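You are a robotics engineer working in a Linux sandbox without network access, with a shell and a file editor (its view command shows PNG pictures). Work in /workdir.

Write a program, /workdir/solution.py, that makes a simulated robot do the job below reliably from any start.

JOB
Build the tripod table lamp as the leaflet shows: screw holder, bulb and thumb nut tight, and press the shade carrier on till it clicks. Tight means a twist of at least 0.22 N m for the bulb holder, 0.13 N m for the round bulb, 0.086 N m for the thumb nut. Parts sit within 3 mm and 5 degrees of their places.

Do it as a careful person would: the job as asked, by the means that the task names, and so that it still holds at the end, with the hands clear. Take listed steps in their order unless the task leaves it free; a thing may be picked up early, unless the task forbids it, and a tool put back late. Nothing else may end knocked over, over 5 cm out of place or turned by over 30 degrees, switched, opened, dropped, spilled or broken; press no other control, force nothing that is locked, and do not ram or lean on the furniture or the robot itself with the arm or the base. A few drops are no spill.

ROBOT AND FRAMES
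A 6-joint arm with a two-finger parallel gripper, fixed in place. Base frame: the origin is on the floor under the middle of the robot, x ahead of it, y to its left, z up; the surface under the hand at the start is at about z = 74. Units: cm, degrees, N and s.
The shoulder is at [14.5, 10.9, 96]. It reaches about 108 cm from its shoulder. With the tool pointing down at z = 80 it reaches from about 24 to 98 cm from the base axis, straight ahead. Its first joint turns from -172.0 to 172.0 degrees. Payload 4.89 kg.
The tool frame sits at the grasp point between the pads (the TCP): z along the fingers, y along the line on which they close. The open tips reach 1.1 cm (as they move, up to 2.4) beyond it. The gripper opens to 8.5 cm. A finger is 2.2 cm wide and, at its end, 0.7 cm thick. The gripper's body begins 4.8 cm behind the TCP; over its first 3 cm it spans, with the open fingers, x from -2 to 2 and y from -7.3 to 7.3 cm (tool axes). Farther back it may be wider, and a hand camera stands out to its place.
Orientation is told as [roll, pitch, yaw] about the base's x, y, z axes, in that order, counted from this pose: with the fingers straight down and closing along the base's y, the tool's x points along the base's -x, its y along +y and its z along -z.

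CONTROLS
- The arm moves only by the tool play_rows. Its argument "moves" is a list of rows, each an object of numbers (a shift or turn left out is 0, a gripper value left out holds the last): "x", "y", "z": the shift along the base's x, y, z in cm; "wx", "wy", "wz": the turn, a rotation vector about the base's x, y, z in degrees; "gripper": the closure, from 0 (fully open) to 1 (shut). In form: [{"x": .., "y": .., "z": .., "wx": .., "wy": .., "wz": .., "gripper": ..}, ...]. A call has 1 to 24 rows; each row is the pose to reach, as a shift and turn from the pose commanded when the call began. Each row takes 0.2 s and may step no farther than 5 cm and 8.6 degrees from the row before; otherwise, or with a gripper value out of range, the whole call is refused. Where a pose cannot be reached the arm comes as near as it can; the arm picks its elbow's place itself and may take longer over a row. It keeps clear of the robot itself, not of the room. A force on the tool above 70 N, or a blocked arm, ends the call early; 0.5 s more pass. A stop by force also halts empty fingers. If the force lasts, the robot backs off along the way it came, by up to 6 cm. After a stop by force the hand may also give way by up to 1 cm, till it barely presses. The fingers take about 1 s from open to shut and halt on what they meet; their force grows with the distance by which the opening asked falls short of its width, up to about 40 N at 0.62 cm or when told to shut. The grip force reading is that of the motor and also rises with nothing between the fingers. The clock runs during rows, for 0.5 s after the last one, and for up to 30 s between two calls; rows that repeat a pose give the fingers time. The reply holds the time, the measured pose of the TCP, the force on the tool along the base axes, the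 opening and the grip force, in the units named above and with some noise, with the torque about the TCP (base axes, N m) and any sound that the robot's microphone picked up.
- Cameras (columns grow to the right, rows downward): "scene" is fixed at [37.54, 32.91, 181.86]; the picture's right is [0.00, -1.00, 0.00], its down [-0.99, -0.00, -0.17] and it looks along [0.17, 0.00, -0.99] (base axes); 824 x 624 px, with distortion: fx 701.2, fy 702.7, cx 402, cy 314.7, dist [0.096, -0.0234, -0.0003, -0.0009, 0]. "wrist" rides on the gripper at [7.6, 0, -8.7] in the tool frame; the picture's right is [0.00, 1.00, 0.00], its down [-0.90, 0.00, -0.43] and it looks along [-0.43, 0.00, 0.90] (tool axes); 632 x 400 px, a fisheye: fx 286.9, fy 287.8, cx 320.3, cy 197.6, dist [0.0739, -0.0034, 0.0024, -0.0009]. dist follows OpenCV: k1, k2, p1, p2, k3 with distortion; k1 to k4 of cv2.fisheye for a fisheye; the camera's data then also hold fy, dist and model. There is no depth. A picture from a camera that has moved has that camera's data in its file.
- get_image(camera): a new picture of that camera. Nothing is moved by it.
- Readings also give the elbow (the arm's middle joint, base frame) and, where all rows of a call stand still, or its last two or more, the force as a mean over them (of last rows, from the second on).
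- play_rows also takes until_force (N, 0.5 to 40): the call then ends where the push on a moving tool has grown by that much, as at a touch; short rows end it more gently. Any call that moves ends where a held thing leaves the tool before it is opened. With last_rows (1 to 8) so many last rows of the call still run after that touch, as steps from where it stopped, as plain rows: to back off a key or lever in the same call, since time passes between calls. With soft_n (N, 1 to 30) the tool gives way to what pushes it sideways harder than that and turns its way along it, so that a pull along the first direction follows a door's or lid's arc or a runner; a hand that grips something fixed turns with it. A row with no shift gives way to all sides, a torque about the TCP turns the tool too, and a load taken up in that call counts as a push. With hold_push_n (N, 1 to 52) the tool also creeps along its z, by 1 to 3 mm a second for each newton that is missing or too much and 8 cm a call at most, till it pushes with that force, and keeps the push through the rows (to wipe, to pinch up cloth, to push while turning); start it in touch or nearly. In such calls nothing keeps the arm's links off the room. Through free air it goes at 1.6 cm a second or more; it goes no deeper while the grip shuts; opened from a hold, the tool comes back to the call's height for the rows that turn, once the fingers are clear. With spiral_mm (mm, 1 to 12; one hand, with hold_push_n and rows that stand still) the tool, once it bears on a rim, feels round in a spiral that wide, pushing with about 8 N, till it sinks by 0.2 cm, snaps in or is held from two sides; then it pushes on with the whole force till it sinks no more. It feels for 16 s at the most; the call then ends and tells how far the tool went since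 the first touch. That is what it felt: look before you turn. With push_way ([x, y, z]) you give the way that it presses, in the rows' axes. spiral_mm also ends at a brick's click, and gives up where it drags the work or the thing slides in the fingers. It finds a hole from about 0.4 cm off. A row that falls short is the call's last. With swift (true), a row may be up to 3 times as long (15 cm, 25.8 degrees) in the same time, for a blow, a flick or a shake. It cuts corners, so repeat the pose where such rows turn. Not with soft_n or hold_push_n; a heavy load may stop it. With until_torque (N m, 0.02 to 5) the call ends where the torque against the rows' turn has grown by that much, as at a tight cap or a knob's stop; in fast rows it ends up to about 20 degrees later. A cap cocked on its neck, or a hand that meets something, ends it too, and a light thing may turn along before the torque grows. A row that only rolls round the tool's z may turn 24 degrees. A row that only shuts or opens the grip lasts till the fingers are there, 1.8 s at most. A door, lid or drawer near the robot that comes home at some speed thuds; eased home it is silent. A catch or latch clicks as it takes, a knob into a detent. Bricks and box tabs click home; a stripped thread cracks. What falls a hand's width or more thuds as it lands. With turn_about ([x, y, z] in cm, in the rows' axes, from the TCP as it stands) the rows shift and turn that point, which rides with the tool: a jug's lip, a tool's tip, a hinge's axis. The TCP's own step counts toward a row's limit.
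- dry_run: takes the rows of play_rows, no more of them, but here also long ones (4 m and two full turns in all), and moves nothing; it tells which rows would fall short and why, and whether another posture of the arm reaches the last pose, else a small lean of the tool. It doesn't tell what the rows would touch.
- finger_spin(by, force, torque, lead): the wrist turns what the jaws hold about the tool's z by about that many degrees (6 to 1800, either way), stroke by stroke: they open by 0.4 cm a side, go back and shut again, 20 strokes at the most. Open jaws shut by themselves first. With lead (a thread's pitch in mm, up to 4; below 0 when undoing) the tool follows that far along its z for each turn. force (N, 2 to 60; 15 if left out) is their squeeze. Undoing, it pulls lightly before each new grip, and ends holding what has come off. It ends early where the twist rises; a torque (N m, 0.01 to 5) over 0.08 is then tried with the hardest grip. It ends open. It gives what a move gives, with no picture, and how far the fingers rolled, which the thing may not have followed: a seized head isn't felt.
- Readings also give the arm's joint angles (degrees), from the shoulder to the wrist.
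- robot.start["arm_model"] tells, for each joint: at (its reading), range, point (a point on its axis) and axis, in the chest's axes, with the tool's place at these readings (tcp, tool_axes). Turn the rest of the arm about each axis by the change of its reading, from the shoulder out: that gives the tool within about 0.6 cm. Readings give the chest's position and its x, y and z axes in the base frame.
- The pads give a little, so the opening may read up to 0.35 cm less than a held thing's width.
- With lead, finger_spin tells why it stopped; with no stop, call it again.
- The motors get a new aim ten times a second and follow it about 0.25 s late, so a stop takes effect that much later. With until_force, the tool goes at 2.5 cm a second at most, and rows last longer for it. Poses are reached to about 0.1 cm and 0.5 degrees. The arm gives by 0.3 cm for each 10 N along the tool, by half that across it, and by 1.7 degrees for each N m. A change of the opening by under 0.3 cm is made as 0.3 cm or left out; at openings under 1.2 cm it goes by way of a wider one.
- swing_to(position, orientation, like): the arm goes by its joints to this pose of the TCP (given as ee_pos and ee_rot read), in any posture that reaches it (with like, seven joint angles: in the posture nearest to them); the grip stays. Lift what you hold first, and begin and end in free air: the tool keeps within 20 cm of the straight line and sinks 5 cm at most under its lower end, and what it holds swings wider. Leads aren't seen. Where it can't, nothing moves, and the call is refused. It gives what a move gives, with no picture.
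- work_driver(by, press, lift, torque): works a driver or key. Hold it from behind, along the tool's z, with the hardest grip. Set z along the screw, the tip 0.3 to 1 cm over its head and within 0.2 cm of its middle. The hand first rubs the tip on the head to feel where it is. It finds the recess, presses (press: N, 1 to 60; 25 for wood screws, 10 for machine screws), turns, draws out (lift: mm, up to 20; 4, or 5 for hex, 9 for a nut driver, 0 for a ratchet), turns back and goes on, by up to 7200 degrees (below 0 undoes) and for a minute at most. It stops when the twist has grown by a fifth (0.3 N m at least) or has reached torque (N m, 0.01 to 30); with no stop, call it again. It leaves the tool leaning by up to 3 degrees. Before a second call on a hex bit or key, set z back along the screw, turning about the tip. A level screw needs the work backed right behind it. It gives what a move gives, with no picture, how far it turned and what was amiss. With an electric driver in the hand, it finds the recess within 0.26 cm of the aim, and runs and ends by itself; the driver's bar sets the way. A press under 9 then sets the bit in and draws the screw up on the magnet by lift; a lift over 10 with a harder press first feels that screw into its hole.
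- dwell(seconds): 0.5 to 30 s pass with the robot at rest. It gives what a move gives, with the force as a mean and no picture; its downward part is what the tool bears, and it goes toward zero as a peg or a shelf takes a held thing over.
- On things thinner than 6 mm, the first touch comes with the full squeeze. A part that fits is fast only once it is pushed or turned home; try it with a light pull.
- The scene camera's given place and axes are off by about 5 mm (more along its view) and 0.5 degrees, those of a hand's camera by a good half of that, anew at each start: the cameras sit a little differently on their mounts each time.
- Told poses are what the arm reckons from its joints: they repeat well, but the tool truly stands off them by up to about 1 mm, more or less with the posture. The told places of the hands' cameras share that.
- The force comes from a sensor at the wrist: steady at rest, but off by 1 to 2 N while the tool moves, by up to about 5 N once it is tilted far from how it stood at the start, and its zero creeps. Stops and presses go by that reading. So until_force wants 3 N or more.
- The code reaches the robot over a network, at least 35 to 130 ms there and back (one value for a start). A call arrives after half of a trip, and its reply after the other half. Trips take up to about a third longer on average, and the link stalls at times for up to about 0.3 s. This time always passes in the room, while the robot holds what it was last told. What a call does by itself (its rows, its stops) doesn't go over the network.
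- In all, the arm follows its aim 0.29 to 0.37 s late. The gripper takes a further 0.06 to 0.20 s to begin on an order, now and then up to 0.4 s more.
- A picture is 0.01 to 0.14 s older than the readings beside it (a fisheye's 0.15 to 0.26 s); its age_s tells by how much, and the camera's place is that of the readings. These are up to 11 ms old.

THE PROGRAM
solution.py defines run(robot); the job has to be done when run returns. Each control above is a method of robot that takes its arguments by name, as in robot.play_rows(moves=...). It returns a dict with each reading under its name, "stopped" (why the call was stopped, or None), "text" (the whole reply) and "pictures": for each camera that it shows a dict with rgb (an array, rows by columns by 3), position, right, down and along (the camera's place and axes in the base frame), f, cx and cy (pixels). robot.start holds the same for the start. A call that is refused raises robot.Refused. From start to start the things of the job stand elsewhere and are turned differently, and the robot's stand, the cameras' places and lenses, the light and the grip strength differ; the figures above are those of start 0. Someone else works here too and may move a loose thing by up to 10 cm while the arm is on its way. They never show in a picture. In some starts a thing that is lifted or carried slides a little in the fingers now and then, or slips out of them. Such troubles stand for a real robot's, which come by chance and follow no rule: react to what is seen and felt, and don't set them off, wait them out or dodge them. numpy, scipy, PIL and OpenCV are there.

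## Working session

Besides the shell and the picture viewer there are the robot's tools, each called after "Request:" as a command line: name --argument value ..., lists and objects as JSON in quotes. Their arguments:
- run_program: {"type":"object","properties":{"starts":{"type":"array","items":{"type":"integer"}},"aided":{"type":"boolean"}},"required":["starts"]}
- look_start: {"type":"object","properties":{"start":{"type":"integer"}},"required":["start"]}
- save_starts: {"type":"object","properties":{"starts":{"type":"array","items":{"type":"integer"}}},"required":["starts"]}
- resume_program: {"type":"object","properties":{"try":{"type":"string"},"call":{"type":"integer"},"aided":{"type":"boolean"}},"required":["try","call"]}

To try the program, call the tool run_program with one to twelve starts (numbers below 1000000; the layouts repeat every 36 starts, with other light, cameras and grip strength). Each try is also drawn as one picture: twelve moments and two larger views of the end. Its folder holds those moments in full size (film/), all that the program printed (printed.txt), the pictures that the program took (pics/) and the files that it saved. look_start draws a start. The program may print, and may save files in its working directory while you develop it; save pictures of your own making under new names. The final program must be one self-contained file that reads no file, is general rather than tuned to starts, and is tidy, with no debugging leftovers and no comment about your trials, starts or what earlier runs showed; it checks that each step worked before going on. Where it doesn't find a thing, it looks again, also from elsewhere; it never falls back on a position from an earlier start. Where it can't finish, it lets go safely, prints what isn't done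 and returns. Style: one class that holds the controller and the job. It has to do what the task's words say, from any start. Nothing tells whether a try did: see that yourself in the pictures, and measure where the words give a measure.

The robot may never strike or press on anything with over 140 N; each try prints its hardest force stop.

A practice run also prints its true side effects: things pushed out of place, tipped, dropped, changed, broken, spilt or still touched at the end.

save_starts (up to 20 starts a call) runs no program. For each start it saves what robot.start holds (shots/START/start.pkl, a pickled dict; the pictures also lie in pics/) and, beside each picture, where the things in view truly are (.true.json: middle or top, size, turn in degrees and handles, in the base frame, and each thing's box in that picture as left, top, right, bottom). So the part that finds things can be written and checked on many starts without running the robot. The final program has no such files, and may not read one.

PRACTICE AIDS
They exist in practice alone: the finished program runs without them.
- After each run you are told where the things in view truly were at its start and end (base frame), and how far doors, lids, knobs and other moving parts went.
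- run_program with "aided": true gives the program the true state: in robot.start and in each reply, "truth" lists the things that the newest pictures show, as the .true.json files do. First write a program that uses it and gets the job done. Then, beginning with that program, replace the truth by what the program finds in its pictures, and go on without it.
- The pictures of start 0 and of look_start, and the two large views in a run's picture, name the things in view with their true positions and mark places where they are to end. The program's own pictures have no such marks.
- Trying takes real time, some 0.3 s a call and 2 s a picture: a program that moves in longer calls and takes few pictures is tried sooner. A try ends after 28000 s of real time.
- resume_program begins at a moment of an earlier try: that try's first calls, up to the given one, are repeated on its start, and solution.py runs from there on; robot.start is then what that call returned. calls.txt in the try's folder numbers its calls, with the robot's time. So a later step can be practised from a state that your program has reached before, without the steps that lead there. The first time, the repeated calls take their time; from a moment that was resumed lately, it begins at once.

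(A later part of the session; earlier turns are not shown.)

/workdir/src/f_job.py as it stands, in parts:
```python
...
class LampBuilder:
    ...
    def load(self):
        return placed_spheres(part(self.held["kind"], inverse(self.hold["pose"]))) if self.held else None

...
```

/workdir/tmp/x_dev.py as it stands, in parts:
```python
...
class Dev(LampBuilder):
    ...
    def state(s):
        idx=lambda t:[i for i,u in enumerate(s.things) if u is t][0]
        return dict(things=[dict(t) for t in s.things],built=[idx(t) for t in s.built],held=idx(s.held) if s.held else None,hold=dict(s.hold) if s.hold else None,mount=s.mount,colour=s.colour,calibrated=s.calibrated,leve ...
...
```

```bash
cd /workdir && sed -n 1,380p src/f_job.py
```

```text
# ---------------------------------------------------------------- the controller and the job

TABLE_LEVEL = 74.0
KIT = {"foot": 1, "shade": 1, "leg": 3, "hub": 1, "holder": 1, "bulb": 1, "stand": 1, "carrier": 1, "nut": 1}
STACK = ("hub", "holder", "bulb", "carrier", "shade", "nut")
ROW_KEYS = ("x", "y", "z", "wx", "wy", "wz")
AMPLE = 1.5


class LampBuilder:
    """Drives the arm and builds the lamp. A step that fails raises RuntimeError and is tried again."""

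    def __init__(self, robot):
        self.robot = robot
        self.arm = arm_layout(robot.start)
        self.level = TABLE_LEVEL
        self.mount, self.calibrated, self.colour = frame(), False, None
        self.field = self.table = None
        self.things, self.built, self.fastened = [], [], []
        self.held = self.hold = None
        self.surveys = 0
        self.read(robot.start)

    # ------------------------------------------------------------ moving

    def read(self, reply):
        self.reply = reply
        self.tool = frame(Rotation.from_euler("xyz", reply["ee_rot"], degrees=True).as_matrix() @ TOOL_DOWN, reply["ee_pos"])
        self.joints = np.delete(reply["joint angles"], 2)
        self.gap = reply["finger_gap"]
        if self.held:
            self.held["pose"] = self.tool @ inverse(self.hold["pose"])

    def check_hold(self):
        if self.held and self.gap < self.hold["gap"] - 0.25:
            kind, self.held = self.held["kind"], None
            raise RuntimeError(f"the {kind} slipped out of the fingers")

    def follow(self, poses, **options):
        """Plays tool poses in turn. Returns False if a touch that was asked for ended the move."""
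        for first in range(0, len(poses), 23):
            batch = poses[first:first + 23]
            rows = [dict(zip(ROW_KEYS, map(float, difference(self.tool, pose)))) for pose in batch]
            self.read(self.robot.play_rows(moves=rows + rows[-1:], **options))
            self.check_hold()
            if self.reply["stopped"] and options:
                return False
            miss = difference(self.tool, batch[-1])
            if self.reply["stopped"] or np.linalg.norm(miss[:3]) > 1.2 or np.linalg.norm(miss[3:]) > 4:
                raise RuntimeError(f"a move ended short ({self.reply['stopped'] or 'out of reach'})")
        return True

    def line(self, goal, step=2.0, **options):
        return self.follow(straight(self.tool, goal, step), **options)

    def settle(self, goal):
        """Goes to a near pose and corrects what is left over."""
        for _ in range(3):
            self.line(goal, 1.0)
            miss = difference(self.tool, goal)
            if np.linalg.norm(miss[:3]) < 0.04 and np.linalg.norm(miss[3:]) < 0.35:
                break

    def set_gap(self, gap):
        self.read(self.robot.play_rows(moves=[dict(gripper=float(np.clip(1 - gap / 8.5, 0, 1)))] * 2))

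    def pause(self):
        self.read(self.robot.dwell(seconds=0.5))
        self.check_hold()

    def go(self, goal):
        path = self.route(goal)
        if path is None:
            raise RuntimeError("no free way for the arm")
        self.follow(path)

    # ------------------------------------------------------------ planning

    def all(self, kind):
        return [thing for thing in self.things if thing["kind"] == kind]

    def one(self, kind):
        """A part of this kind, a loose one if there is any."""
        found = sorted(self.all(kind), key=lambda thing: (self.is_built(thing), thing is not self.held))
        if not found:
            raise RuntimeError(f"the {kind} wasn't found")
        return found[0]

    def is_built(self, thing):
        return any(thing is other for other in self.built)

    def others(self, *left_out):
        return [thing for thing in self.things if not any(thing is other for other in left_out)]

    def clearance(self, spheres, things):
        """Least distance of spheres from the room's obstacles and from these parts."""
        points, radii = spheres[:, :3], spheres[:, 3]
        least = 3.0
        if self.field is not None:
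            cells = (points - [*AREA[0], self.level]).T
            least = min(least, (ndimage.map_coordinates(self.field, cells, order=1, mode="nearest") - radii).min())
        for thing in things:
            least = min(least, (part_distance(thing, points, radii + least) - radii).min())
        return least

    def room_at(self, joints, gap, things, load=None, floor=0.1):
        """Clearance of the whole arm; below zero also if it comes nearer to the table than `floor`."""
        spheres = None if joints is None else robot_spheres(self.arm, joints, gap, load)
        if spheres is None or (spheres[:, 2] - spheres[:, 3]).min() < self.level + floor:
            return -np.inf
        return self.clearance(spheres, things)

    def room(self, stations, things):
        """Least clearance over tool poses, each with its opening."""
        joints = [arm_joints(self.arm, tool) for tool, _ in stations]
        least = -np.inf if any(q is None for q in joints) else np.inf
        for q, (_, gap) in zip(joints, stations):
            if least > 0:
                least = min(least, self.room_at(q, gap, things))
        return least

    def load(self):
        return placed_spheres(part(self.held["kind"], inverse(self.hold["pose"]))) if self.held else None

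    def raised(self, tool, height):
        """Joint angles for a tool pose lifted to a height, drawn in or out as far as needed."""
        outward = heading(bearing(tool[:3, 3] - self.arm["base"]))
        for shift in (0, -4, 4, -8, 8, -14, -20):
            joints = arm_joints(self.arm, shifted(tool, outward * shift + Z * max(self.level + height - tool[2, 3], 0)))
            if joints is not None and robot_spheres(self.arm, joints, self.gap) is not None:
                return joints
        return None

    def route(self, goal):
        """Tool poses that lead to a goal over everything in the way, or None."""
        target = arm_joints(self.arm, goal)
        if target is None:
            return None
        things, load = self.others(self.held), self.load()
        ends = [(tool[:3, 3], self.room_at(q, self.gap, things, load, -1))
                for tool, q in ((self.tool, self.joints), (goal, target))]

        @functools.lru_cache(maxsize=None)
        def spare(a, b):
            """Clearance to spare between two sets of joint angles; near a tight end less is asked."""
            least = np.inf
            for q in joint_steps(np.array(a), np.array(b)):
                spot = arm_chain(self.arm, q)[0][:3, 3]
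                asked = min(AMPLE, *(room + 0.12 * np.linalg.norm(spot - end) for end, room in ends))
                least = min(least, self.room_at(q, self.gap, things, load, -0.4) - max(asked, -3))
                if least < -1:
                    break
            return least

        routes = [[]] if np.linalg.norm((goal - self.tool)[:2, 3]) < 6 else []
        heights = (10, 16, 22, 28, 34, 41) if self.held else (21, 27, 34, 40)
        routes += [[self.raised(self.tool, h), self.raised(goal, h)] for h in heights]
        middle = bearing(self.tool[:3, 3] + goal[:3, 3] - 2 * self.arm["base"])
        routes += [[self.raised(self.tool, h), self.raised(self.lookout(middle, radius, 0), h + 6), self.raised(goal, h)]
                   for radius in (48, 62) for h in heights]
        for allowance, vias in itertools.product((0.2, 0.9), routes):
            if all(q is not None for q in vias):
                stops = [tuple(q) for q in (self.joints, *vias, target)]
                if all(spare(a, b) > -allowance for a, b in zip(stops, stops[1:])):
                    steps = [q for a, b in zip(stops, stops[1:]) for q in joint_steps(np.array(a), np.array(b))]
                    return thinned(self.tool, [arm_chain(self.arm, q)[0] for q in steps[:-1]] + [goal])
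        return None

    def pick_room(self, thing, hold, things):
        tool = thing["pose"] @ hold["pose"]
        room = self.room([(tool, hold["opening"]), (tool, hold["width"]), (backed(tool, 3), hold["opening"]),
                          (backed(tool, 6), hold["opening"]), (shifted(tool, 4 * Z), hold["width"])], things)
        for gap in (hold["opening"], hold["width"] + 0.7) if room > 0 else ():
            hand = hand_spheres(round(gap, 1))
            if (shape_distance(SHAPES[thing["kind"]], apply(hold["pose"], hand[:, :3])) - hand[:, 3]).min() < 0.05:
                return -np.inf
        return room

    def place_room(self, goal, hold, lift, things):
        tool, loose = goal @ hold["pose"], hold["width"] + 0.8
        return self.room([(tool, loose), (shifted(tool, lift * Z), hold["width"]), (backed(tool, 3), loose),
                          (backed(tool, 7), loose)], things)

    def plan(self, thing, holds, goals=(), lift=0, things=None, least=0.15):
        """The best pair of a hold and one of the goals, as (hold, goal's index), or None."""
        things = [other for other in (self.things if things is None else things) if other is not thing]

        def strain(tool):
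            joints = arm_joints(self.arm, tool)
            return np.inf if joints is None else (joints[5] / 250) ** 2 + max(30 - joints[2], 0) / 30

        @functools.lru_cache(maxsize=None)
        def pick_room(i):
            return AMPLE if thing is self.held else self.pick_room(thing, holds[i], things)

        options = []
        for i, hold in enumerate(holds):
            cost = hold["cost"] + strain(thing["pose"] @ hold["pose"])
            if cost < np.inf:
                options += [(cost + strain(goal @ hold["pose"]), i, j) for j, goal in enumerate(goals)] or [(cost, i, None)]
        best, choice = -np.inf, None
        for cost, i, j in sorted(options, key=lambda option: option[0]):
            if 2 * AMPLE - cost <= best:
                break
            room = min(AMPLE, pick_room(i))
            if room > least and room + AMPLE - cost > best:
                there = AMPLE if j is None else min(AMPLE, self.place_room(goals[j], holds[i], lift, things))
                if there > least and room + there - cost > best:
                    best, choice = room + there - cost, (holds[i], j)
        return choice

    # ------------------------------------------------------------ looking

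    def look(self):
        self.pause()
        view = make_view(self.robot.get_image(camera="wrist")["pictures"]["wrist"], self.tool, self.gap)
        aim(view, self.mount, 0.1 if self.calibrated else 0.8)
        if self.colour is not None:
            develop(view, self.colour)
        return view

    def lookout(self, azimuth, radius, roll, height=36):
        """A tool pose from which the camera overlooks the table."""
        return frame(leaning(azimuth, 6, roll), self.arm["base"] * [1, 1, 0] + heading(azimuth) * radius + Z * (self.level + height))

    def tour(self, poses):
        """Pictures from those of the poses that the arm can safely reach."""
        views = []
        for pose in poses:
            clear = self.room_at(arm_joints(self.arm, pose), self.gap, self.others(self.held), self.load()) > AMPLE
            path = self.route(pose) if clear else None
            if path:
                self.follow(path)
                views.append(self.look())
                if self.held:
                    blot(views[-1], views[-1]["mask"], placed_spheres(self.held))
        return views

    def chart(self, views):
        heights, self.table = obstacle_heights(views, self.others(self.held), self.level, self.arm["base"])
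        self.field = ndimage.distance_transform_edt(heights[..., None] <= np.arange(50)) - 0.6

    def survey(self):
        """Looks over the table from near the robot and from farther out, finds the parts and charts the rest."""
        shift = (0, 6, -5, 3)[self.surveys % 4]
        self.surveys += 1
        if not self.held:
            self.set_gap(8.5)
        views = self.tour([self.lookout(azimuth - abs(shift), 46, 4 * shift) for azimuth in (45, 20, -5)])
        if self.colour is None and views:
            self.colour = table_colour(views, self.level)
            for view in views:
                develop(view, self.colour)
            self.chart(views)
        views += self.tour([self.lookout(azimuth + shift, 62 + shift, 80 * (-1) ** i, 34 + 4 * bool(self.built))
                            for i, azimuth in enumerate(range(-10, 85, 15))])
        if len(views) < 3:
            raise RuntimeError("too few places to look from")
        if not self.calibrated:
            self.find_camera(views)
        self.find_parts(views)
        self.chart(views)
        if not self.calibrated:
            self.calibrate(views)

    def find_camera(self, views):
        """A first correction of the camera's mount, from how the foot shows in these views."""
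        results = []
        for foot in proposals("foot", colour_slices(views, self.level), self.level, 3):
            for view in views:
                aim(view, self.mount, 0.8)
            near = best_views(foot, views, 10)
            if len(near) > 2:
                face_sockets(foot, near)
                change = adjust([(foot, near, *resting_slack(foot))], (1.5, 1.2, 0.8, 0.5, 0.3, 0.2), (), MOUNT_SLACK)
                results.append((score(foot, near), change))
        merit, change = max(results, key=lambda result: result[0], default=(0, None))
        if merit < FOUND:
            raise RuntimeError("the foot wasn't found")
        self.mount = self.mount @ change
        for view in views:
            aim(view, self.mount, 0.4)

    def calibrate(self, views):
        """Corrects the camera's mount and the table's height from close views of the foot."""
        foot = self.one("foot")
        spot, azimuth = foot["pose"][:3, 3] + 4 * Z, bearing(foot["pose"][:3, 3] - self.arm["base"])
        close = []
        for roll, tilt, side in ((-100, 15, 0), (-60, 30, -35), (0, 25, 0), (0, -8, 0), (60, 30, 35), (100, 15, 0), (155, 50, 0)):
            rot = leaning(azimuth + side, tilt, roll)
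            poses = [frame(rot, spot - rot @ (CAMERA_PLACE + unit([-0.25, 0, 0.97]) * far)) for far in (22, 26, 30, 35)]
            close += self.tour([pose for pose in poses if self.room([(pose, self.gap)], self.things) > 2.5][:1])
        fits = [(foot, close + best_views(foot, views, 5), *resting_slack(foot, level=0.06))]
        fits += [(thing, best_views(thing, views + close, 8), *resting_slack(thing)) for thing in self.all("leg") + self.all("hub")]
        change = adjust(fits, (0.6, 0.4, 0.3, 0.2, 0.15, 0.12), self.things, MOUNT_SLACK)
        if len(close) < 3 or min(agreement(foot, view, self.things)[0] for view in close) < FOUND:
            raise RuntimeError("the foot isn't where it was seen")
        self.mount, self.calibrated = self.mount @ change, True
        for view in views + close:
            aim(view, self.mount)
        for thing in self.others(foot):
            adjust([(thing, best_views(thing, views + close, 5), *resting_slack(thing))], (0.4, 0.25, 0.15), self.things)

    def find_parts(self, views):
        """Checks the known parts against new views and searches for those that are missing."""
        loose = [thing for thing in self.others(self.held, *self.built) if thing["kind"] != "foot"]
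        slices = functools.lru_cache(maxsize=None)(lambda: colour_slices(views, self.level))
        for foot in self.all("foot"):
            if not self.refit(foot, best_views(foot, views, 5)):
                found = detect("foot", 1, views, slices(), self.level, [])
                if not found:
                    raise RuntimeError("the foot wasn't found again")
                change = wrap(bearing(found[0]["pose"][:3, 0]) - bearing(foot["pose"][:3, 0]), 120)
                self.shift_lamp(frame(turn(Z, change) @ foot["pose"][:3, :3], found[0]["pose"][:3, 3]))
        gone = [thing for thing in loose if not self.rests(thing) or not self.refit(thing, best_views(thing, views, 5))]
        self.things = self.others(*gone)
        for kind, count in KIT.items():
            if len(self.all(kind)) < count:
                self.things += detect(kind, count - len(self.all(kind)), views, slices(), self.level, self.others(self.held))

    def rests(self, thing):
        return (placed_spheres(thing)[:, 2].min() - self.level) < 1.0

    def shift_lamp(self, pose):
        """Gives the foot a new pose, and all that is built on it too."""
        foot = self.one("foot")
        change = pose @ inverse(foot["pose"])
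        for thing in [foot] + self.built:
            thing["pose"] = change @ thing["pose"]

    def refit(self, thing, views, slack=None):
        """Measures a thing's pose anew; False, with the pose unchanged, if the views don't show it there."""
        trial, others = dict(thing), self.others(thing)
        about, free = resting_slack(trial, 0.5, 0.08 * (thing["kind"] == "foot"))
        adjust([(trial, views, about, free if slack is None else slack)], (0.5, 0.35, 0.25, 0.15, 0.12), others)
        if score(trial, views, others) < FOUND:
            return False
        if thing["kind"] == "foot":
            self.shift_lamp(trial["pose"])
        thing["pose"] = trial["pose"]
        return True

    def measure_hold(self, view):
        """Measures how the held part sits in the fingers, also if it has slid there."""
        thing, others = self.held, self.others(self.held)
        pads = self.tool @ frame(pos=Z * (finger_reach(self.gap) - 0.8))
        trials = []
        for x, z, tilt in [(0, 0, 0), *itertools.product((0, -0.5, 0.5), (0, 0.5), (0, -8, 8))]:
            trial = part(thing["kind"], pads @ twist((x, 0, z, 0, tilt, 0)) @ inverse(pads) @ thing["pose"])
            slack = (0.4, 0.05, 0.3, 0.5, 6, 0.5) if trials else (0.1, 0.05, 0.06, 0.4, 1, 0.4)
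            adjust([(trial, [view], pads, slack)], (0.35, 0.25, 0.15, 0.12), others)
            trials.append((agreement(trial, view, others)[0] + 0.1 * (not trials), trial["pose"]))
            if trials[0][0] > 0.75:
                break
        merit, pose = max(trials, key=lambda trial: trial[0])
        if merit > FOUND:
            thing["pose"], self.hold["pose"] = pose, inverse(pose) @ self.tool

    # ------------------------------------------------------------ handling

    def pick(self, thing, hold, lift=4.0):
        """Looks at a part from close by, grips it and lifts it."""
        if abs(self.gap - hold["opening"]) > 0.3:
            self.set_gap(hold["opening"])
        self.go(backed(thing["pose"] @ hold["pose"], 6))
        if not self.refit(thing, [self.look()]):
            raise RuntimeError(f"the {thing['kind']} isn't where it was")
        tool = thing["pose"] @ hold["pose"]
        self.line(backed(tool, 2.5))
        if not self.line(tool, 0.4, until_force=6):
            self.line(backed(tool, 6))
            raise RuntimeError(f"the fingers met something on the way to the {thing['kind']}")
        self.settle(tool)
        self.set_gap(hold["width"] - 0.5 if thing["kind"] == "bulb" else 0)
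        if not -0.4 < self.gap - hold["width"] < 0.3:
            self.let_go(hold["opening"])
            raise RuntimeError(f"the fingers missed the {thing['kind']}")
        offset = (inverse(self.tool) @ tool)[:3, 3] * [1, 0, 1]
        self.held, self.hold = thing, dict(hold, pose=hold["pose"] @ frame(pos=-offset), gap=self.gap, rest=thing["pose"])
        self.line(shifted(self.tool, lift * Z), 1.0)
```

```bash
cd /workdir && sed -n 381,720p src/f_job.py; cat tmp/x_dev.py; cat mk.sh; cat tmp/lib.py; cat tmp/x2.py
```

```text
    def let_go(self, gap, back=6.0):
        self.held = None
        self.set_gap(gap)
        self.line(backed(self.tool, back), 1.0)

    def set_down(self, goal):
        """Puts the held part on the table."""
        thing = self.held
        self.go(shifted(goal @ self.hold["pose"], 4 * Z))
        self.measure_hold(self.look())
        tool = goal @ self.hold["pose"]
        self.line(shifted(tool, 0.8 * Z), 1.0)
        self.line(shifted(tool, -0.4 * Z), 0.15, until_force=4)
        self.let_go(self.hold["width"] + 1.2)
        thing["pose"] = goal
        if not self.refit(thing, [self.look()]):
            raise RuntimeError(f"the {thing['kind']} didn't stay where it was put")

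    def spots(self, start, radius, things, reach=(40, 78)):
        """Places on the table with so much free room round them, nearest to `start` first."""
        cells = grid(1.0, self.level + 1)[::2, ::2][ndimage.distance_transform_edt(self.table)[::2, ::2] > radius]
        ranges = np.linalg.norm((cells - self.arm["base"])[:, :2], axis=1)
        cells = cells[(ranges > reach[0]) & (ranges < reach[1])].astype(float)
        for thing in things:
            cells = cells[cdist(cells[:, :2], placed_spheres(thing)[:, :2]).min(1) > radius + 0.5] if len(cells) else cells
        return cells[np.argsort(np.linalg.norm((cells - start)[:, :2], axis=1))] * [1, 1, 0] + Z * start[2]

    def next_goals(self, thing):
        """Where a part's final hold has to take it, as far as that is settled: a lying bulb goes into its stand."""
        if thing["kind"] == "bulb" and lies(thing):
            return [self.one("stand")["pose"] @ pose for pose in seat_poses("bulb", STAND_SEAT)], STAND_SEAT[3][0]
        return (), 0

    def relay(self, thing):
        """Moves a part to a place from where it can be taken with a final hold."""
        rest = self.hold["rest"] if thing is self.held else thing["pose"]
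        others = self.others(thing)
        holds = [self.hold] if thing is self.held else [
            hold for hold in grasps(thing, False) if self.pick_room(thing, hold, others) > 0.15]
        middle, radius = centre(part(thing["kind"], rest)), max(part_box(thing["kind"])[1][:2 + lies(part("", rest))])
        spots = [middle, *self.spots(middle, radius + 2.5, others)[::2][:150]]
        options = sorted((np.linalg.norm(spot - middle) / 12 + abs(yaw) / 90, i, yaw)
                         for i, spot in enumerate(spots) for yaw in (0, 25, -25, 55, -55, 90, -90, 135, -135, 180))
        for _, i, yaw in options if holds else ():
            moved_part = part(thing["kind"], frame(turn(Z, yaw), spots[i]) @ shifted(rest, -middle))
            if self.clearance(placed_spheres(moved_part), others) > 1.0 and self.plan(
                    moved_part, grasps(moved_part, True), *self.next_goals(moved_part), others, 0.9):
                choice = self.plan(thing, holds, [moved_part["pose"]], 4)
                if choice:
                    if thing is not self.held:
                        self.pick(thing, choice[0])
                    return self.set_down(moved_part["pose"])
        raise RuntimeError(f"the {thing['kind']} can't be reached")

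    def make_ready(self, thing):
        """Sees to it that a part can be taken with a final hold."""
        if thing is self.held:
            return
        if not self.plan(thing, grasps(thing, True), *self.next_goals(thing)):
            self.relay(thing)
        if thing["kind"] == "bulb" and lies(thing):
            self.insert(thing, STAND_SEAT)
            self.release(thing)

    def seat_plan(self, thing, seat, base_pose, things=None, least=0.15):
        """The hold and the pose on its base for a part, or None."""
        taken = [apply(inverse(self.one("foot")["pose"]), leg["pose"][:3, 3]) for leg in self.built]
        poses = seat_poses(thing["kind"], seat, taken)
        holds = [self.hold] if thing is self.held else grasps(thing, True)
        choice = self.plan(thing, holds, [base_pose @ pose for pose in poses], seat[3][0], things, least)
        return choice and (choice[0], poses[choice[1]])

    def insert(self, thing, seat):
        """Takes a part and sets it into or onto its base; the fingers still hold it afterwards."""
        base, entry = self.one(seat[0]), seat[2]
        choice = self.seat_plan(thing, seat, base["pose"])
        if not choice:
            if thing is self.held:
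                self.relay(thing)
            raise RuntimeError(f"there is no room to fit the {thing['kind']}")
        hold, pose = choice
        if thing is not self.held:
            self.pick(thing, hold)
        aside = unit(base["pose"][:3, :3] @ pose[:3, 3] * [1, 1, 0]) * 1.2 if thing["kind"] == "leg" else 0
        self.go(shifted(base["pose"] @ pose @ self.hold["pose"], seat[3][0] * Z + aside))
        for i, lift in enumerate(seat[3]):
            if i:
                self.settle(shifted(base["pose"] @ pose @ self.hold["pose"], seat[3][0] * Z))
                self.line(shifted(base["pose"] @ pose @ self.hold["pose"], lift * Z), 0.4, until_force=5)
            view = self.look()
            self.measure_base(base, view)
            self.measure_hold(view)
        goal = base["pose"] @ pose
        self.line(shifted(goal @ self.hold["pose"], lift * Z))
        rim = self.probe(goal, 0.5 * X, entry) if entry < 0.5 else entry
        for offset in search_offsets(0.14):
            if self.probe(goal, offset, entry) < rim - 0.6 * entry:
                return
        raise RuntimeError(f"the {thing['kind']} doesn't go on")

    def probe(self, goal, offset, entry):
        """Lowers the held part onto a goal, a little aside, till it touches; returns its height over the goal."""
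        tool = shifted(goal @ self.hold["pose"], offset)
        if self.tool[2, 3] < tool[2, 3] + entry + 0.4:
            self.line(shifted(self.tool, Z * (tool[2, 3] + entry + 0.5 - self.tool[2, 3])), 0.5)
        self.settle(shifted(tool, (entry + 0.5) * Z))
        self.line(shifted(self.tool, -(entry + 1.2) * Z), 0.15, until_force=5)
        return self.tool[2, 3] - tool[2, 3]

    def measure_base(self, base, view):
        """Measures where the lamp stands, then the part on it that takes the next one."""
        foot = self.one("foot")
        if base["kind"] != "stand" and agreement(foot, view, self.things)[1] > 40 and not self.refit(foot, [view]):
            raise RuntimeError("the foot isn't where it was")
        if base is not foot:
            slack = (0.15, 0.15, 0.03, 0, 0, 0) if base["kind"] != "carrier" else (0.1, 0.1, 0.03, 0.5, 0.5, 3)
            if not self.refit(base, [view], slack) and base["kind"] == "stand":
                raise RuntimeError("the stand isn't where it was")

    def release(self, thing):
        """Opens the fingers, backs off and checks that the part has stayed in place."""
        self.let_go(self.hold["width"] + (0.8 if thing["kind"] == "leg" else 1.5))
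        if not self.refit(thing, [self.look()], (0.15, 0.15, 0.1, 1.5, 1.5, 2)):
            raise RuntimeError(f"the {thing['kind']} didn't stay in place")

    # ------------------------------------------------------------ the lamp's place

    def lamp_at(self, pose):
        """Copies of the foot and all that is built on it, with the foot at this pose."""
        foot = self.one("foot")
        return [part(thing["kind"], pose @ inverse(foot["pose"]) @ thing["pose"]) for thing in [foot] + self.built]

    def move_foot(self, suits, yaws):
        """Moves and turns the foot, as little as can be, to a pose that `suits` accepts."""
        foot = self.one("foot")
        start, loose = foot["pose"], self.others(foot, *self.built)
        if suits(start):
            return
        options = []
        for spot in [start[:3, 3], *self.spots(start[:3, 3], 9.5, loose, (48, 80))]:
            way = np.linspace(start[:3, 3], spot, 12)[1:]
            sweep = np.vstack([placed_spheres(foot) + np.r_[step - start[:3, 3], 0] for step in way])
            lift = 1.3 if spot is start[:3, 3] or self.clearance(sweep[sweep[:, 2] < self.level + 2], loose) > 0 else 7.5
            if lift < 2 or self.clearance(sweep + [0, 0, 7, 0], loose) > 0.5:
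                cost = np.linalg.norm(spot - start[:3, 3]) / 8 + 3 * (lift > 2)
                options += [(cost + abs(yaw) / 120, lift, frame(turn(Z, yaw) @ start[:3, :3], spot)) for yaw in yaws]
        for _, lift, pose in sorted(options, key=lambda option: option[0]):
            choice = suits(pose) and self.plan(foot, grasps(foot, True), [pose], lift, loose)
            if choice and self.carry_foot(choice[0], pose, lift):
                return
        raise RuntimeError("there is no good place for the lamp")

    def carry_foot(self, hold, pose, lift):
        """Lifts the foot by its rod and sets it down at a pose; False if the wrist can't turn that way."""
        foot = self.one("foot")
        start = foot["pose"]
        joints = [arm_joints(self.arm, shifted(tool, lift * Z)) for tool in straight(start @ hold["pose"], pose @ hold["pose"], 3)]
        if any(q is None for q in joints) or abs(np.diff(joints, axis=0)).max(initial=0) > 30:
            return False
        try:
            self.pick(foot, hold, lift)
            start, before = self.hold["rest"], [thing["pose"] for thing in self.built]
            try:
                self.line(shifted(pose @ self.hold["pose"], lift * Z), 1.5)
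                self.line(pose @ self.hold["pose"], 0.5)
            finally:
                for thing, old in zip(self.built, before):
                    thing["pose"] = pose @ inverse(start) @ old
                foot["pose"] = pose
        finally:
            if self.held is foot:
                self.let_go(hold["opening"])
        if not self.refit(foot, [self.look()]):
            raise RuntimeError("the foot isn't where it was put")
        return True

    def site_suits(self, pose):
        """Whether all remaining parts can be fetched and fitted with the foot at this pose."""
        spot = pose[:3, 3]
        if not 50 < np.linalg.norm((spot - self.arm["base"])[:2]) < 77:
            return False
        if self.clearance(np.array([[*(spot + Z * height), 10.5] for height in (20, 27, 34)]), []) < AMPLE:
            return False
        lamp = self.lamp_at(pose)
        things = self.others(self.one("foot"), *self.built) + lamp
        for kind in STACK:
            loose = [thing for thing in self.all(kind) if not self.is_built(thing)]
            if loose:
                base = next((thing for thing in lamp if thing["kind"] == SEATS[kind][0]), None)
                choice = base and self.seat_plan(loose[0], SEATS[kind], base["pose"], things)
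                if not choice:
                    return False
                lamp.append(part(kind, shifted(base["pose"] @ choice[1], -SEATS[kind][4] * Z)))
                things = [thing for thing in things if thing is not loose[0]] + lamp[-1:]
        return True

    # ------------------------------------------------------------ the steps

    def fit_leg(self):
        legs = [leg for leg in self.all("leg") if not self.is_built(leg)]
        if not legs:
            raise RuntimeError("a leg wasn't found")
        leg = max(legs, key=lambda leg: (leg is self.held, bool(self.plan(leg, grasps(leg, True)))))
        self.make_ready(leg)
        if leg is not self.held:
            loose = self.others(self.one("foot"), *self.built)
            self.move_foot(lambda pose: self.seat_plan(leg, SEATS["leg"], pose, loose + self.lamp_at(pose)),
                           [0, *(sign * yaw for yaw in range(20, 180, 20) for sign in (1, -1))])
        self.insert(leg, SEATS["leg"])
        self.release(leg)
        self.built.append(leg)

    def choose_site(self):
        for kind in STACK:
            self.make_ready(self.one(kind))
        self.move_foot(self.site_suits, [0])

    def fit(self, kind):
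        thing = self.one(kind)
        if not self.is_built(thing):
            self.make_ready(thing)
            self.insert(thing, SEATS[kind])
            if kind not in THREADS:
                self.release(thing)
            self.held = None
            self.built.append(thing)
        if kind in THREADS:
            self.screw(thing)
        elif kind == "carrier":
            self.press(thing)

    def screw(self, thing):
        """Spins a part down its thread, then tightens it to its twist."""
        kind = thing["kind"]
        pitch, tight = THREADS[kind]
        for _ in range(6):
            self.read(self.robot.finger_spin(by=1800, lead=pitch, torque=0.07, force=15))
            if self.reply["stopped"]:
                break
        if "twist" not in (self.reply["stopped"] or ""):
            raise RuntimeError(f"the {kind} doesn't screw on ({self.reply['stopped']})")
        thing["pose"] = shifted(thing["pose"], -SEATS[kind][4] * Z)
        self.tighten(thing, tight)
        self.let_go(ROUND_GRIPS[kind][0] + 1.5)

    def twist_felt(self):
        readings = []
        for _ in range(2):
            self.pause()
            readings.append(self.reply["ft_torque"][2])
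        return np.mean(readings)

    def tighten(self, thing, tight):
        width = ROUND_GRIPS[thing["kind"]][0]
        for _ in range(3):
            self.set_gap(width + 1.0)
            self.line(self.tool @ frame(turn(Z, -40 - self.joints[5])))
            self.set_gap(width - 0.6 if thing["kind"] == "bulb" else 0)
            if abs(self.gap - width) > 0.4:
                break
            idle = self.twist_felt()
            for _ in range(40):
                self.line(self.tool @ frame(turn(Z, 3)))
                if self.reply["ft_torque"][2] - idle > tight and self.twist_felt() - idle > tight:
                    return
        raise RuntimeError(f"the {thing['kind']} doesn't get tight")

    def press(self, carrier):
        """Presses on the carrier's saddle with both finger tips till it clicks."""
        self.set_gap(1.0)
        holds = [grasp(leaning(azimuth, 0), Z * (SADDLE_TOP + 0.3), 1.0) for azimuth in (0, 90, 180, 270)]
        choice = self.plan(carrier, holds)
        if not choice:
            raise RuntimeError("there is no room to press the carrier")
        tool = frame(turn(Z, bearing(carrier["pose"][:3, 0])), apply(carrier["pose"], Z * SADDLE_TOP)) @ shifted(choice[0]["pose"], -Z * SADDLE_TOP)
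        self.go(backed(tool, 5))
        self.line(tool, 0.5, until_force=5)
        idle, clicked = self.reply["wrist_force"][2], False
        while not clicked and self.reply["wrist_force"][2] - idle < 40 and self.tool[2, 3] > tool[2, 3] - 2.5:
            self.line(shifted(self.tool, -0.2 * Z))
            clicked = "snap" in str(self.reply.get("heard"))
        self.line(backed(tool, 5), 1.0)
        if not clicked:
            raise RuntimeError("the carrier doesn't click on")
        holder = self.one("holder")
        carrier["pose"] = frame(turn(Z, bearing(carrier["pose"][:3, 0])), holder["pose"][:3, 3] + 0.4 * Z)

    def attempt(self, step):
        """Runs a step; after a failure it looks over the table again and tries anew."""
        for tries in range(5):
            try:
                if tries and step != self.survey:
                    self.survey()
                step()
                return True
            except (RuntimeError, self.robot.Refused) as trouble:
                print(f"Trouble: {trouble}.")
        return False

    def withdraw(self):
        """Puts down what the hand holds and lifts it clear of the table."""
        if self.held:
            self.set_down(self.hold["rest"])
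        self.go(self.lookout(bearing(self.tool[:3, 3] - self.arm["base"]), 48, 0, 38))

    def build(self):
        steps = [("finding the parts", self.survey), *((f"leg {n}", self.fit_leg) for n in (1, 2, 3)),
                 ("placing the foot", self.choose_site), *((kind, functools.partial(self.fit, kind)) for kind in STACK)]
        while steps and self.attempt(steps[0][1]):
            steps.pop(0)
        try:
            self.withdraw()
        except (RuntimeError, self.robot.Refused) as trouble:
            print(f"Trouble: {trouble}.")
        print("Not done: " + ", ".join(name for name, _ in steps) + "." if steps else "The lamp is built.")


def run(robot):
    LampBuilder(robot).build()


import pickle, time, traceback
np.set_printoptions(precision=2,suppress=True,linewidth=170)
NAMES={'lamp foot':'foot','lamp leg':'leg','lamp hub':'hub','drum shade':'shade','bulb holder':'holder','round bulb':'bulb','shade carrier':'carrier','thumb nut':'nut','bulb stand':'stand'}
MID={'foot':8.1,'leg':0,'hub':1,'holder':1.78,'stand':1,'bulb':3.35,'carrier':5.98,'shade':5.29,'nut':1.2}
class Spy:
    def __init__(s,robot,dev): s.r=robot; s.dev=dev; s.start=robot.start; s.Refused=robot.Refused; s.n=0
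    def __getattr__(s,k):
        f=getattr(s.r,k)
        def g(**kw):
            s.n+=1; r=f(**kw)
            if k=='get_image': s.dev.pic=r['pictures']['wrist']; s.dev.truth=r.get('truth') or []
            odd={a:b for a,b in r.items() if a not in('text','t','ee_pos','ee_rot','wrist_force','ft_torque','finger_gap','grip_force','joint angles','elbow',"joints allow a turn about the tool's z of",'chest position','chest axes','pictures','truth','mean force') and b}
            if odd and not (list(odd)==['stopped'] and 'until_force' in kw and 'left' not in odd['stopped']): print(f'      [{s.n}] {k} {odd} gap {r.get("finger_gap")}')
            return r
        return g
class Dev(LampBuilder):
    def __init__(s,robot):
        s.truth=[]; s.shots=[]; s.depth=0; s.t0=time.time(); super().__init__(Spy(robot,s))
    def err(s,t):
        c=[u for u in s.truth if NAMES.get(u['name'])==t['kind']]
        if not c: return ''
        p=apply(t['pose'],[0,0,MID[t['kind']]]); u=min(c,key=lambda u:np.linalg.norm(p-u['centre']))
        return f"err {p-u['centre']} tilt {angle(t['pose'][:3,2],Z):.1f}/{u['tilt']}"
    def log(s,*a): print('  '*s.depth+f'[{s.robot.n} {s.reply["t"]:.0f}s]',*a)
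    def state(s):
        idx=lambda t:[i for i,u in enumerate(s.things) if u is t][0]
        return dict(things=[dict(t) for t in s.things],built=[idx(t) for t in s.built],held=idx(s.held) if s.held else None,hold=dict(s.hold) if s.hold else None,mount=s.mount,colour=s.colour,calibrated=s.calibrated,level=s.level)
    def look(s):
        v=super().look(); p=dict(s.pic); p.update(tool=s.tool,gap=s.gap,truth=s.truth,name=str(len(s.shots)),call=s.robot.n,state=s.state()); s.shots.append(p); v['name']=p['name']; return v
    def chart(s,views):
        super().chart(views); s.charted=(s.field.astype(np.float16),s.table)
    def refit(s,t,views,slack=None):
        old=t['pose']; ok=super().refit(t,views,slack)
        s.log('refit',t['kind'],[v['name'] for v in views],'OK' if ok else 'NO','%.2f'%score(t,views,s.others(t)),'moved',difference(old,t['pose']),s.err(t)); return ok
    def measure_hold(s,view):
        old=s.hold['pose']; a=agreement(s.held,view,s.others(s.held)); super().measure_hold(view)
        s.log('hold',s.held['kind'],view['name'],'%.2f -> %.2f (%d)'%(a[0],*agreement(s.held,view,s.others(s.held))),'in tool',difference(inverse(old),inverse(s.hold['pose'])),s.err(s.held))
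    def probe(s,goal,offset,entry):
        h=super().probe(goal,offset,entry); s.log('probe',offset[:2],'h %.2f of %.2f'%(h,entry),'F',s.reply['wrist_force']); return h
    def twist_felt(s):
        m=super().twist_felt(); s.log('twist %.3f q6 %.0f'%(m,s.joints[5])); return m
    def pick(s,t,hold,lift=4.0):
        s.log('pick',t['kind'],t['pose'][:3,3],'cost %.2f'%hold['cost'],'q',arm_joints(s.arm,t['pose']@hold['pose']).round()); super().pick(t,hold,lift); s.log('held gap',s.gap,'F',s.reply['wrist_force'])
    def report(s):
        for t in s.things: print('    ',t['kind'],centre(t),s.err(t))
        print('     mount',difference(frame(),s.mount))
    def save(s):
        pickle.dump(s.shots,open('shots.pkl','wb')); pickle.dump(dict(s.state(),charted=getattr(s,'charted',None),arm=s.arm,tool=s.tool,joints=s.joints,gap=s.gap),open('state.pkl','wb'))
def traced(name):
    def f(s,*a,**k):
        s.log(name,*[x['kind'] if isinstance(x,dict) and 'kind' in x else x for x in a if isinstance(x,(str,float)) or isinstance(x,dict) and 'kind' in x]); s.depth+=1
        try:
            r=getattr(LampBuilder,name)(s,*a,**k)
            if name=='survey': s.report()
            return r
        finally: s.depth-=1
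    setattr(Dev,name,f)
for n in 'survey calibrate relay fit_leg choose_site fit screw tighten press carry_foot set_down withdraw insert'.split(): traced(n)
def run(robot):
    d=Dev(robot)
    try: MAIN(d)
    except Exception: print(traceback.format_exc())
    finally: d.save(); print('real %.0f s'%(time.time()-d.t0))
def MAIN(d): d.build()
#!/bin/bash
# ./mk.sh [dev [extra files]] : builds solution.py
cd /workdir; S="src/a_base.py src/b_shapes.py src/c_vision.py src/d_arm.py src/e_grasps.py src/f_job.py"
if [ "$1" = dev ]; then shift; cat $S tmp/x_dev.py "$@" > solution.py; else cat $S > solution.py; fi
python3 -m py_compile solution.py && wc -l solution.py
import pickle,glob,sys,time,os
os.chdir('/workdir')
for f in ('a_base','b_shapes','c_vision','d_arm'): exec(compile(open(f'src/{f}.py').read(),f'src/{f}.py','exec'))
sys.path.insert(0,'tmp')
from mont import mont
NAMES={'lamp foot':'foot','lamp leg':'leg','lamp hub':'hub','drum shade':'shade','bulb holder':'holder','round bulb':'bulb','shade carrier':'carrier','thumb nut':'nut','bulb stand':'stand'}
def load(d):
    S=pickle.load(open(d,'rb')); V=[]
    for s in S:
        v=make_view(s,s['tool'],s['gap']); v['name']=s['name']; v['truth']=s.get('truth'); V.append(v)
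    return V
def draw(view,things,others=(),k=1):
    im=cv2.resize(view['rgb'][:,:,::-1].astype(np.uint8),None,fx=k,fy=k,interpolation=cv2.INTER_CUBIC)
    cs,_=cv2.findContours(view['mask'],cv2.RETR_LIST,cv2.CHAIN_APPROX_NONE); cv2.drawContours(im,[(c*k).astype(int) for c in cs],-1,(255,255,0),1)
    for t in things:
        o=outline_in(view,t,others)
        if len(o[0])<5: continue
        P,sl,off,st,_=compare(view,t['pose'],o,.12)
        for p,f,s in zip((project(view,P)+.5)*k-.5,off,st): cv2.circle(im,(int(p[0]*16),int(p[1]*16)),10 if k<3 else 16,(255,0,0) if s<.4 else (0,255,0) if abs(f)<.8 else (0,0,255),-1,cv2.LINE_AA,4)
    cv2.putText(im,str(view.get('name')),(5,25),0,.8,(0,0,255),2)
    return im
def crop(view,t,others=(),size=300):
    P=project(view,placed_spheres(t)[:,:3]); lo,hi=np.clip(P.min(0),0,[632,400]),np.clip(P.max(0),0,[632,400]); c=(lo+hi)/2; r=max(hi-lo)/2+10; k=size/2/r
    im=cv2.warpAffine(view['rgb'][:,:,::-1].astype(np.uint8),np.array([[k,0,size/2-k*c[0]],[0,k,size/2-k*c[1]]]),(size,size),flags=cv2.INTER_CUBIC)
    o=outline_in(view,t,others)
    if len(o[0])>=5:
        P,sl,off,st,_=compare(view,t['pose'],o,.12)
        for p,f,s in zip((project(view,P)-c)*k+size/2,off,st): cv2.circle(im,(int(p[0]*16),int(p[1]*16)),16,(255,0,0) if s<.4 else (0,255,0) if abs(f)<.8 else (0,0,255),-1,cv2.LINE_AA,4)
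    cv2.putText(im,'%s %.2f'%(view.get('name'),agreement(t,view,others)[0]),(3,15),0,.5,(0,0,255),1)
    return im
def err(t,truth):
    c=[np.array(u['centre']) for u in truth if NAMES.get(u['name'])==t['kind']]
    if not c: return np.full(3,np.nan)
    p=apply(t['pose'],[0,0,{'foot':8.1,'leg':0,'hub':1,'holder':1.8,'stand':1,'bulb':3.35,'carrier':6,'shade':5.3,'nut':1.2}[t['kind']]])
    return min((p-x for x in c),key=np.linalg.norm)
def MAIN(d): d.attempt(d.survey)
```

```bash
cd /workdir && cut -c1-220 runs/028_start10/printed.txt | head -150; ls runs/028_start10
```

```text
[0 0s] survey
  [34 62s] calibrate
     foot [17.61 70.19 82.08] err [-0.09 -0.01 -0.05] tilt 0.0/0
     shade [28.76 91.73 79.38] err [-0.14  0.03 -0.01] tilt 0.0/0
     leg [53.57 62.79 74.73] err [-0.03 -0.01  0.03] tilt 90.0/90
     leg [67.03 48.09 74.73] err [-0.07 -0.01  0.03] tilt 90.0/90
     leg [55.94 49.97 74.73] err [-0.06  0.07  0.03] tilt 90.0/90
     hub [44.97 51.53 75.  ] err [-0.13 -0.07  0.  ] tilt 0.0/0
     holder [29.16 60.22 75.75] err [-0.14  0.02 -0.02] tilt 0.0/0
     bulb [43.56 34.72 75.44] err [-0.05  0.1  -0.06] tilt 70.7/73
     stand [56.81 36.42 75.  ] 
     carrier [38.18 39.57 75.81] err [-0.11 -0.01  0.01] tilt 101.3/101
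     nut [35.63 79.15 75.25] err [-0.17 -0.05  0.  ] tilt 0.0/0
     mount [-0.11  0.13 -0.16 -0.07  0.13  0.06]
[56 111s] fit_leg
  [56 111s] insert leg
    [56 111s] pick leg [53.57 62.79 74.73] cost 0.15 q [ 34.  51.  85. 152.  59. 118.]
    [63 134s] refit leg ['17'] OK 0.89 moved [-0.01 -0.    0.    0.   -0.    0.44] err [-0.05 -0.01  0.03] tilt 90.0/90
    [70 145s] held gap 1.2 F [-1.4, -0.2, 1.2]
    [74 154s] refit foot ['18'] OK 0.79 moved [-0.08  0.15  0.08  0.    0.   -0.49] err [-0.17  0.14  0.03] tilt 0.0/0
    [74 154s] hold leg 18 0.12 -> 0.89 (79) in tool [ 0.03  0.11  0.   -0.01  0.91  0.06] err [-0.1   0.08  0.05] tilt 1.1/179
      [79] play_rows {'stopped': "stopped in row 16: the force on the tool changed by as much as was asked; the commanded pose now lies on the row's line, as far along as the tool got", 'stopped in row 16': "the force on
    [79 164s] probe [0. 0.] h 0.00 of 1.30 F [-1.5, 0.1, 4.3]
  [83 168s] refit leg ['19'] OK 0.84 moved [ 0.    0.07  0.06 -0.75 -0.03  1.11] err [-0.16  0.16  0.09] tilt 0.8/180
[83 168s] fit_leg
  [83 168s] carry_foot 1.3
    [83 168s] pick foot [17.53 70.34 74.03] cost 0.00 q [ 70.  35.  79. 114.  90.  -3.]
    [87 175s] refit foot ['20'] OK 0.92 moved [ 0.07 -0.15 -0.06  0.    0.    0.17] err [-0.1  -0.01 -0.02] tilt 0.0/0
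    [94 186s] held gap 0.91 F [0.2, 0.3, -12.7]
    [100 194s] refit foot ['21'] OK 0.94 moved [-0.07 -0.01 -0.06  0.    0.    4.98] err [-0.14 -0.07 -0.03] tilt 0.0/0
  [100 194s] insert leg
    [100 194s] pick leg [67.03 48.09 74.73] cost 0.30 q [ 23.  50.  89. 160.  69. 138.]
    [104 203s] refit leg ['22'] OK 0.87 moved [ 0.01 -0.06  0.    0.    0.    0.1 ] err [-0.07 -0.07  0.03] tilt 90.0/90
    [111 213s] held gap 1.2 F [-0.9, -0.7, 1.3]
    [116 230s] refit foot ['23'] OK 0.71 moved [-0.09 -0.15  0.09  0.    0.    0.58] err [-0.23 -0.23  0.07] tilt 0.0/0
    [116 230s] hold leg 23 0.18 -> 0.87 (72) in tool [ 0.03  0.11  0.12  0.06 -0.31 -0.1 ] err [-0.18 -0.09  0.  ] tilt 0.6/179
      [119] play_rows {'stopped': "stopped in row 16: the force on the tool changed by as much as was asked; the commanded pose now lies on the row's line, as far along as the tool got", 'stopped in row 16': "the force o
    [119 237s] probe [0. 0.] h -0.02 of 1.30 F [-1.4, 2.5, 0.2]
  [123 242s] refit leg ['24'] OK 0.77 moved [-0.36 -0.13  0.06  0.35 -0.15  1.8 ] err [-0.6  -0.26  0.11] tilt 0.5/180
[123 242s] fit_leg
  [123 242s] carry_foot 1.3
    [123 242s] pick foot [17.37 70.17 74.07] cost 0.00 q [ 70.  34.  79. 114.  90.  31.]
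    [128 255s] refit foot ['25'] OK 0.95 moved [ 0.11  0.15 -0.11  0.    0.   -0.42] err [-0.12 -0.08 -0.04] tilt 0.0/0
    [135 266s] held gap 0.96 F [-0.7, 0.0, -13.8]
    [141 276s] refit foot ['26'] OK 0.93 moved [-0.06 -0.07 -0.12  0.    0.   -2.75] err [-0.09  0.   -0.05] tilt 0.0/0
  [141 276s] insert leg
    [141 276s] pick leg [55.94 49.97 74.73] cost 0.30 q [ 29.  44. 104. 174.  74. 151.]
    [146 292s] refit leg ['27'] OK 0.90 moved [ 0.03 -0.07  0.   -0.   -0.    0.12] err [-0.03  0.    0.03] tilt 90.0/90
    [153 303s] held gap 1.2 F [-1.4, -0.8, 1.2]
    [157 314s] refit foot ['28'] OK 0.73 moved [0.12 0.15 0.1  0.   0.   0.39] err [0.03 0.15 0.04] tilt 0.0/0
    [157 314s] hold leg 28 0.70 -> 0.89 (78) in tool [ 0.16  0.02  0.03 -0.06 -0.95  0.1 ] err [ 0.04 -0.01  0.  ] tilt 0.9/180
      [161] play_rows {'stopped': "stopped in row 14: the force on the tool changed by as much as was asked; the commanded pose now lies on the row's line, as far along as the tool got", 'stopped in row 14': "the force o
    [161 321s] probe [0. 0.] h 0.23 of 1.30 F [0.1, 0.5, 3.6]
  [165 326s] refit leg ['29'] OK 0.67 moved [ 0.17  0.05 -0.2  -1.45  1.97  0.04] err [0.12 0.08 0.09] tilt 2.1/179
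[165 326s] choose_site
  [165 326s] relay bulb
Trouble: the bulb can't be reached.
[165 326s] survey
      [167] play_rows {'out of reach, approached as far as the arm can': "row 2 (row 2: the arm would meet the robot's body; short by 1.6 cm and 0.0 degrees)"} gap 8.47
Trouble: a move ended short (out of reach).
[167 359s] survey
      [169] play_rows {'out of reach, approached as far as the arm can': "row 1 (row 1: the arm would meet the robot's body; short by 3.0 cm and 0.0 degrees)"} gap 8.47
Trouble: a move ended short (out of reach).
[169 361s] survey
      [171] play_rows {'out of reach, approached as far as the arm can': "row 1 (row 1: the arm would meet the robot's body; short by 3.0 cm and 0.0 degrees)"} gap 8.47
Trouble: a move ended short (out of reach).
[171 364s] survey
      [173] play_rows {'out of reach, approached as far as the arm can': "row 1 (row 1: the arm would meet the robot's body; short by 3.0 cm and 0.0 degrees)"} gap 8.47
Trouble: a move ended short (out of reach).
[173 366s] withdraw
      [174] play_rows {'out of reach, approached as far as the arm can': "row 1 (row 1: the arm would meet the robot's body; short by 3.0 cm and 0.0 degrees)"} gap 8.47
Trouble: a move ended short (out of reach).
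Not done: placing the foot, hub, holder, bulb, carrier, shade, nut.
real 329 s
calls.txt
film
film.png
pics
printed.txt
shots.pkl
solution.py
state.pkl
```

View /workdir/runs/028_start10/film.png

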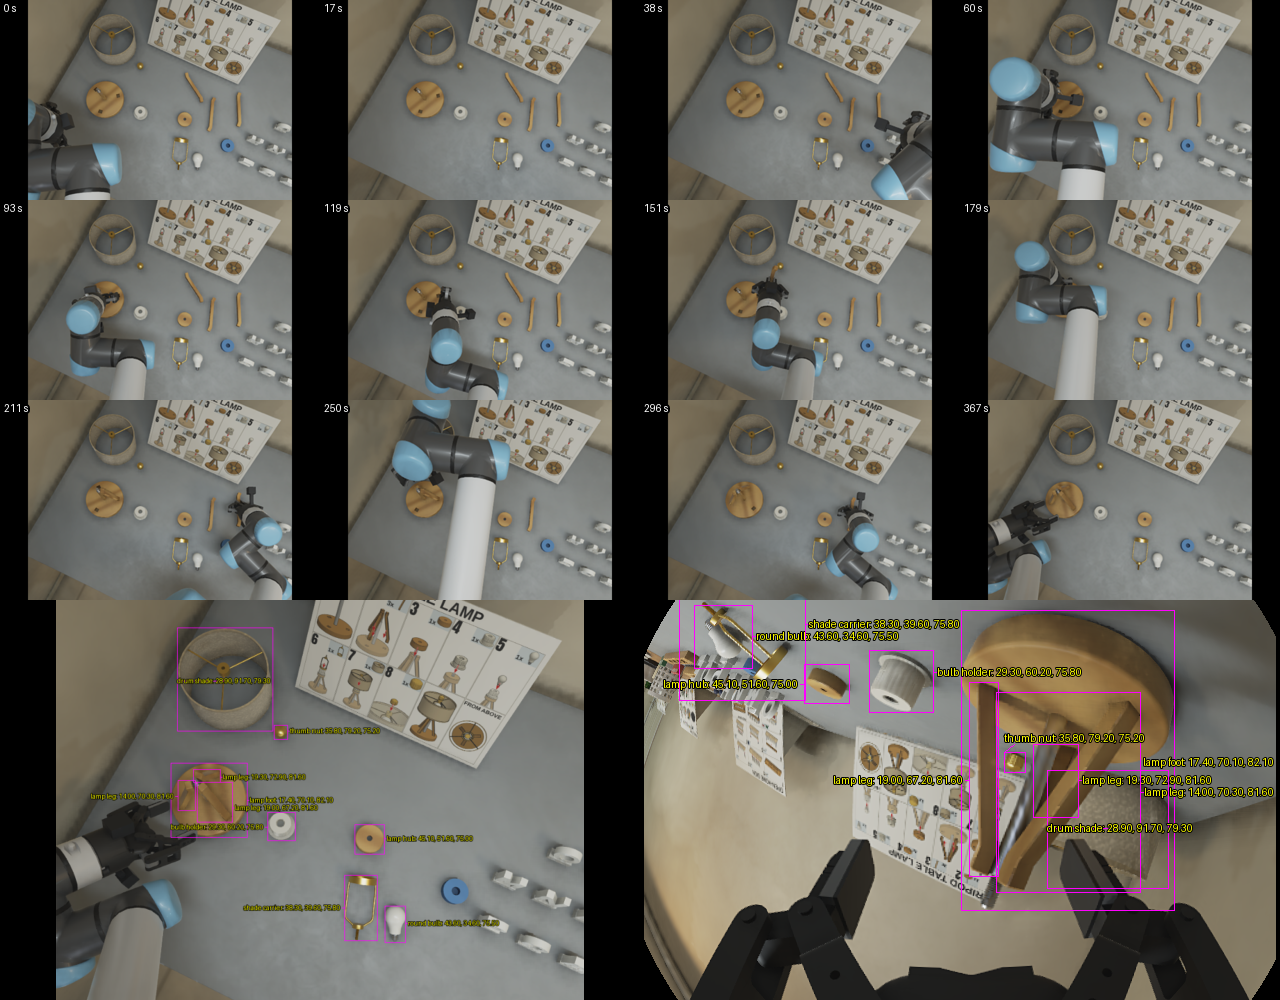

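```bash
cd /workdir && tail -14 runs/028_start10/calls.txt | cut -c1-400; python3 - <<'E'
import pickle,numpy as np
np.set_printoptions(precision=2,suppress=True,linewidth=170)
s=pickle.load(open('runs/028_start10/state.pkl','rb'))
print(s['joints'],s['tool'],s['arm'])
E
```

```text
161 321.1 s play_rows
162 322.5 s play_rows
163 324.8 s play_rows
164 325.9 s dwell
165 326.0 s get_image
166 357.9 s play_rows
167 359.2 s play_rows
168 360.3 s play_rows
169 361.4 s play_rows
170 362.6 s play_rows
171 363.6 s play_rows
172 364.8 s play_rows
173 365.9 s play_rows
174 366.9 s play_rows
[ 91.2  42.1 103.4 167.5 149.4  39.6] [[-0.31 -0.41  0.86 12.03]
 [-0.52  0.83  0.21 64.7 ]
 [-0.8  -0.38 -0.47 87.52]
 [ 0.    0.    0.    1.  ]] {'base': array([ 5.98,  0.  , 96.01]), 'upper': np.float64(42.500891998224866), 'fore': np.float64(39.196490588871114), 'link': np.float64(9.995766739155508), 'hand': np.float64(24.20025699999999), 'offset': np.float64(13.402464825171323), 'limits': array([[-170.,  170.],
       [ -95.,  112.],
       [   2.,  164.],
       [ -66.,  273.],
       [-170.,  170.],
       [-175.,  175.]])}
```

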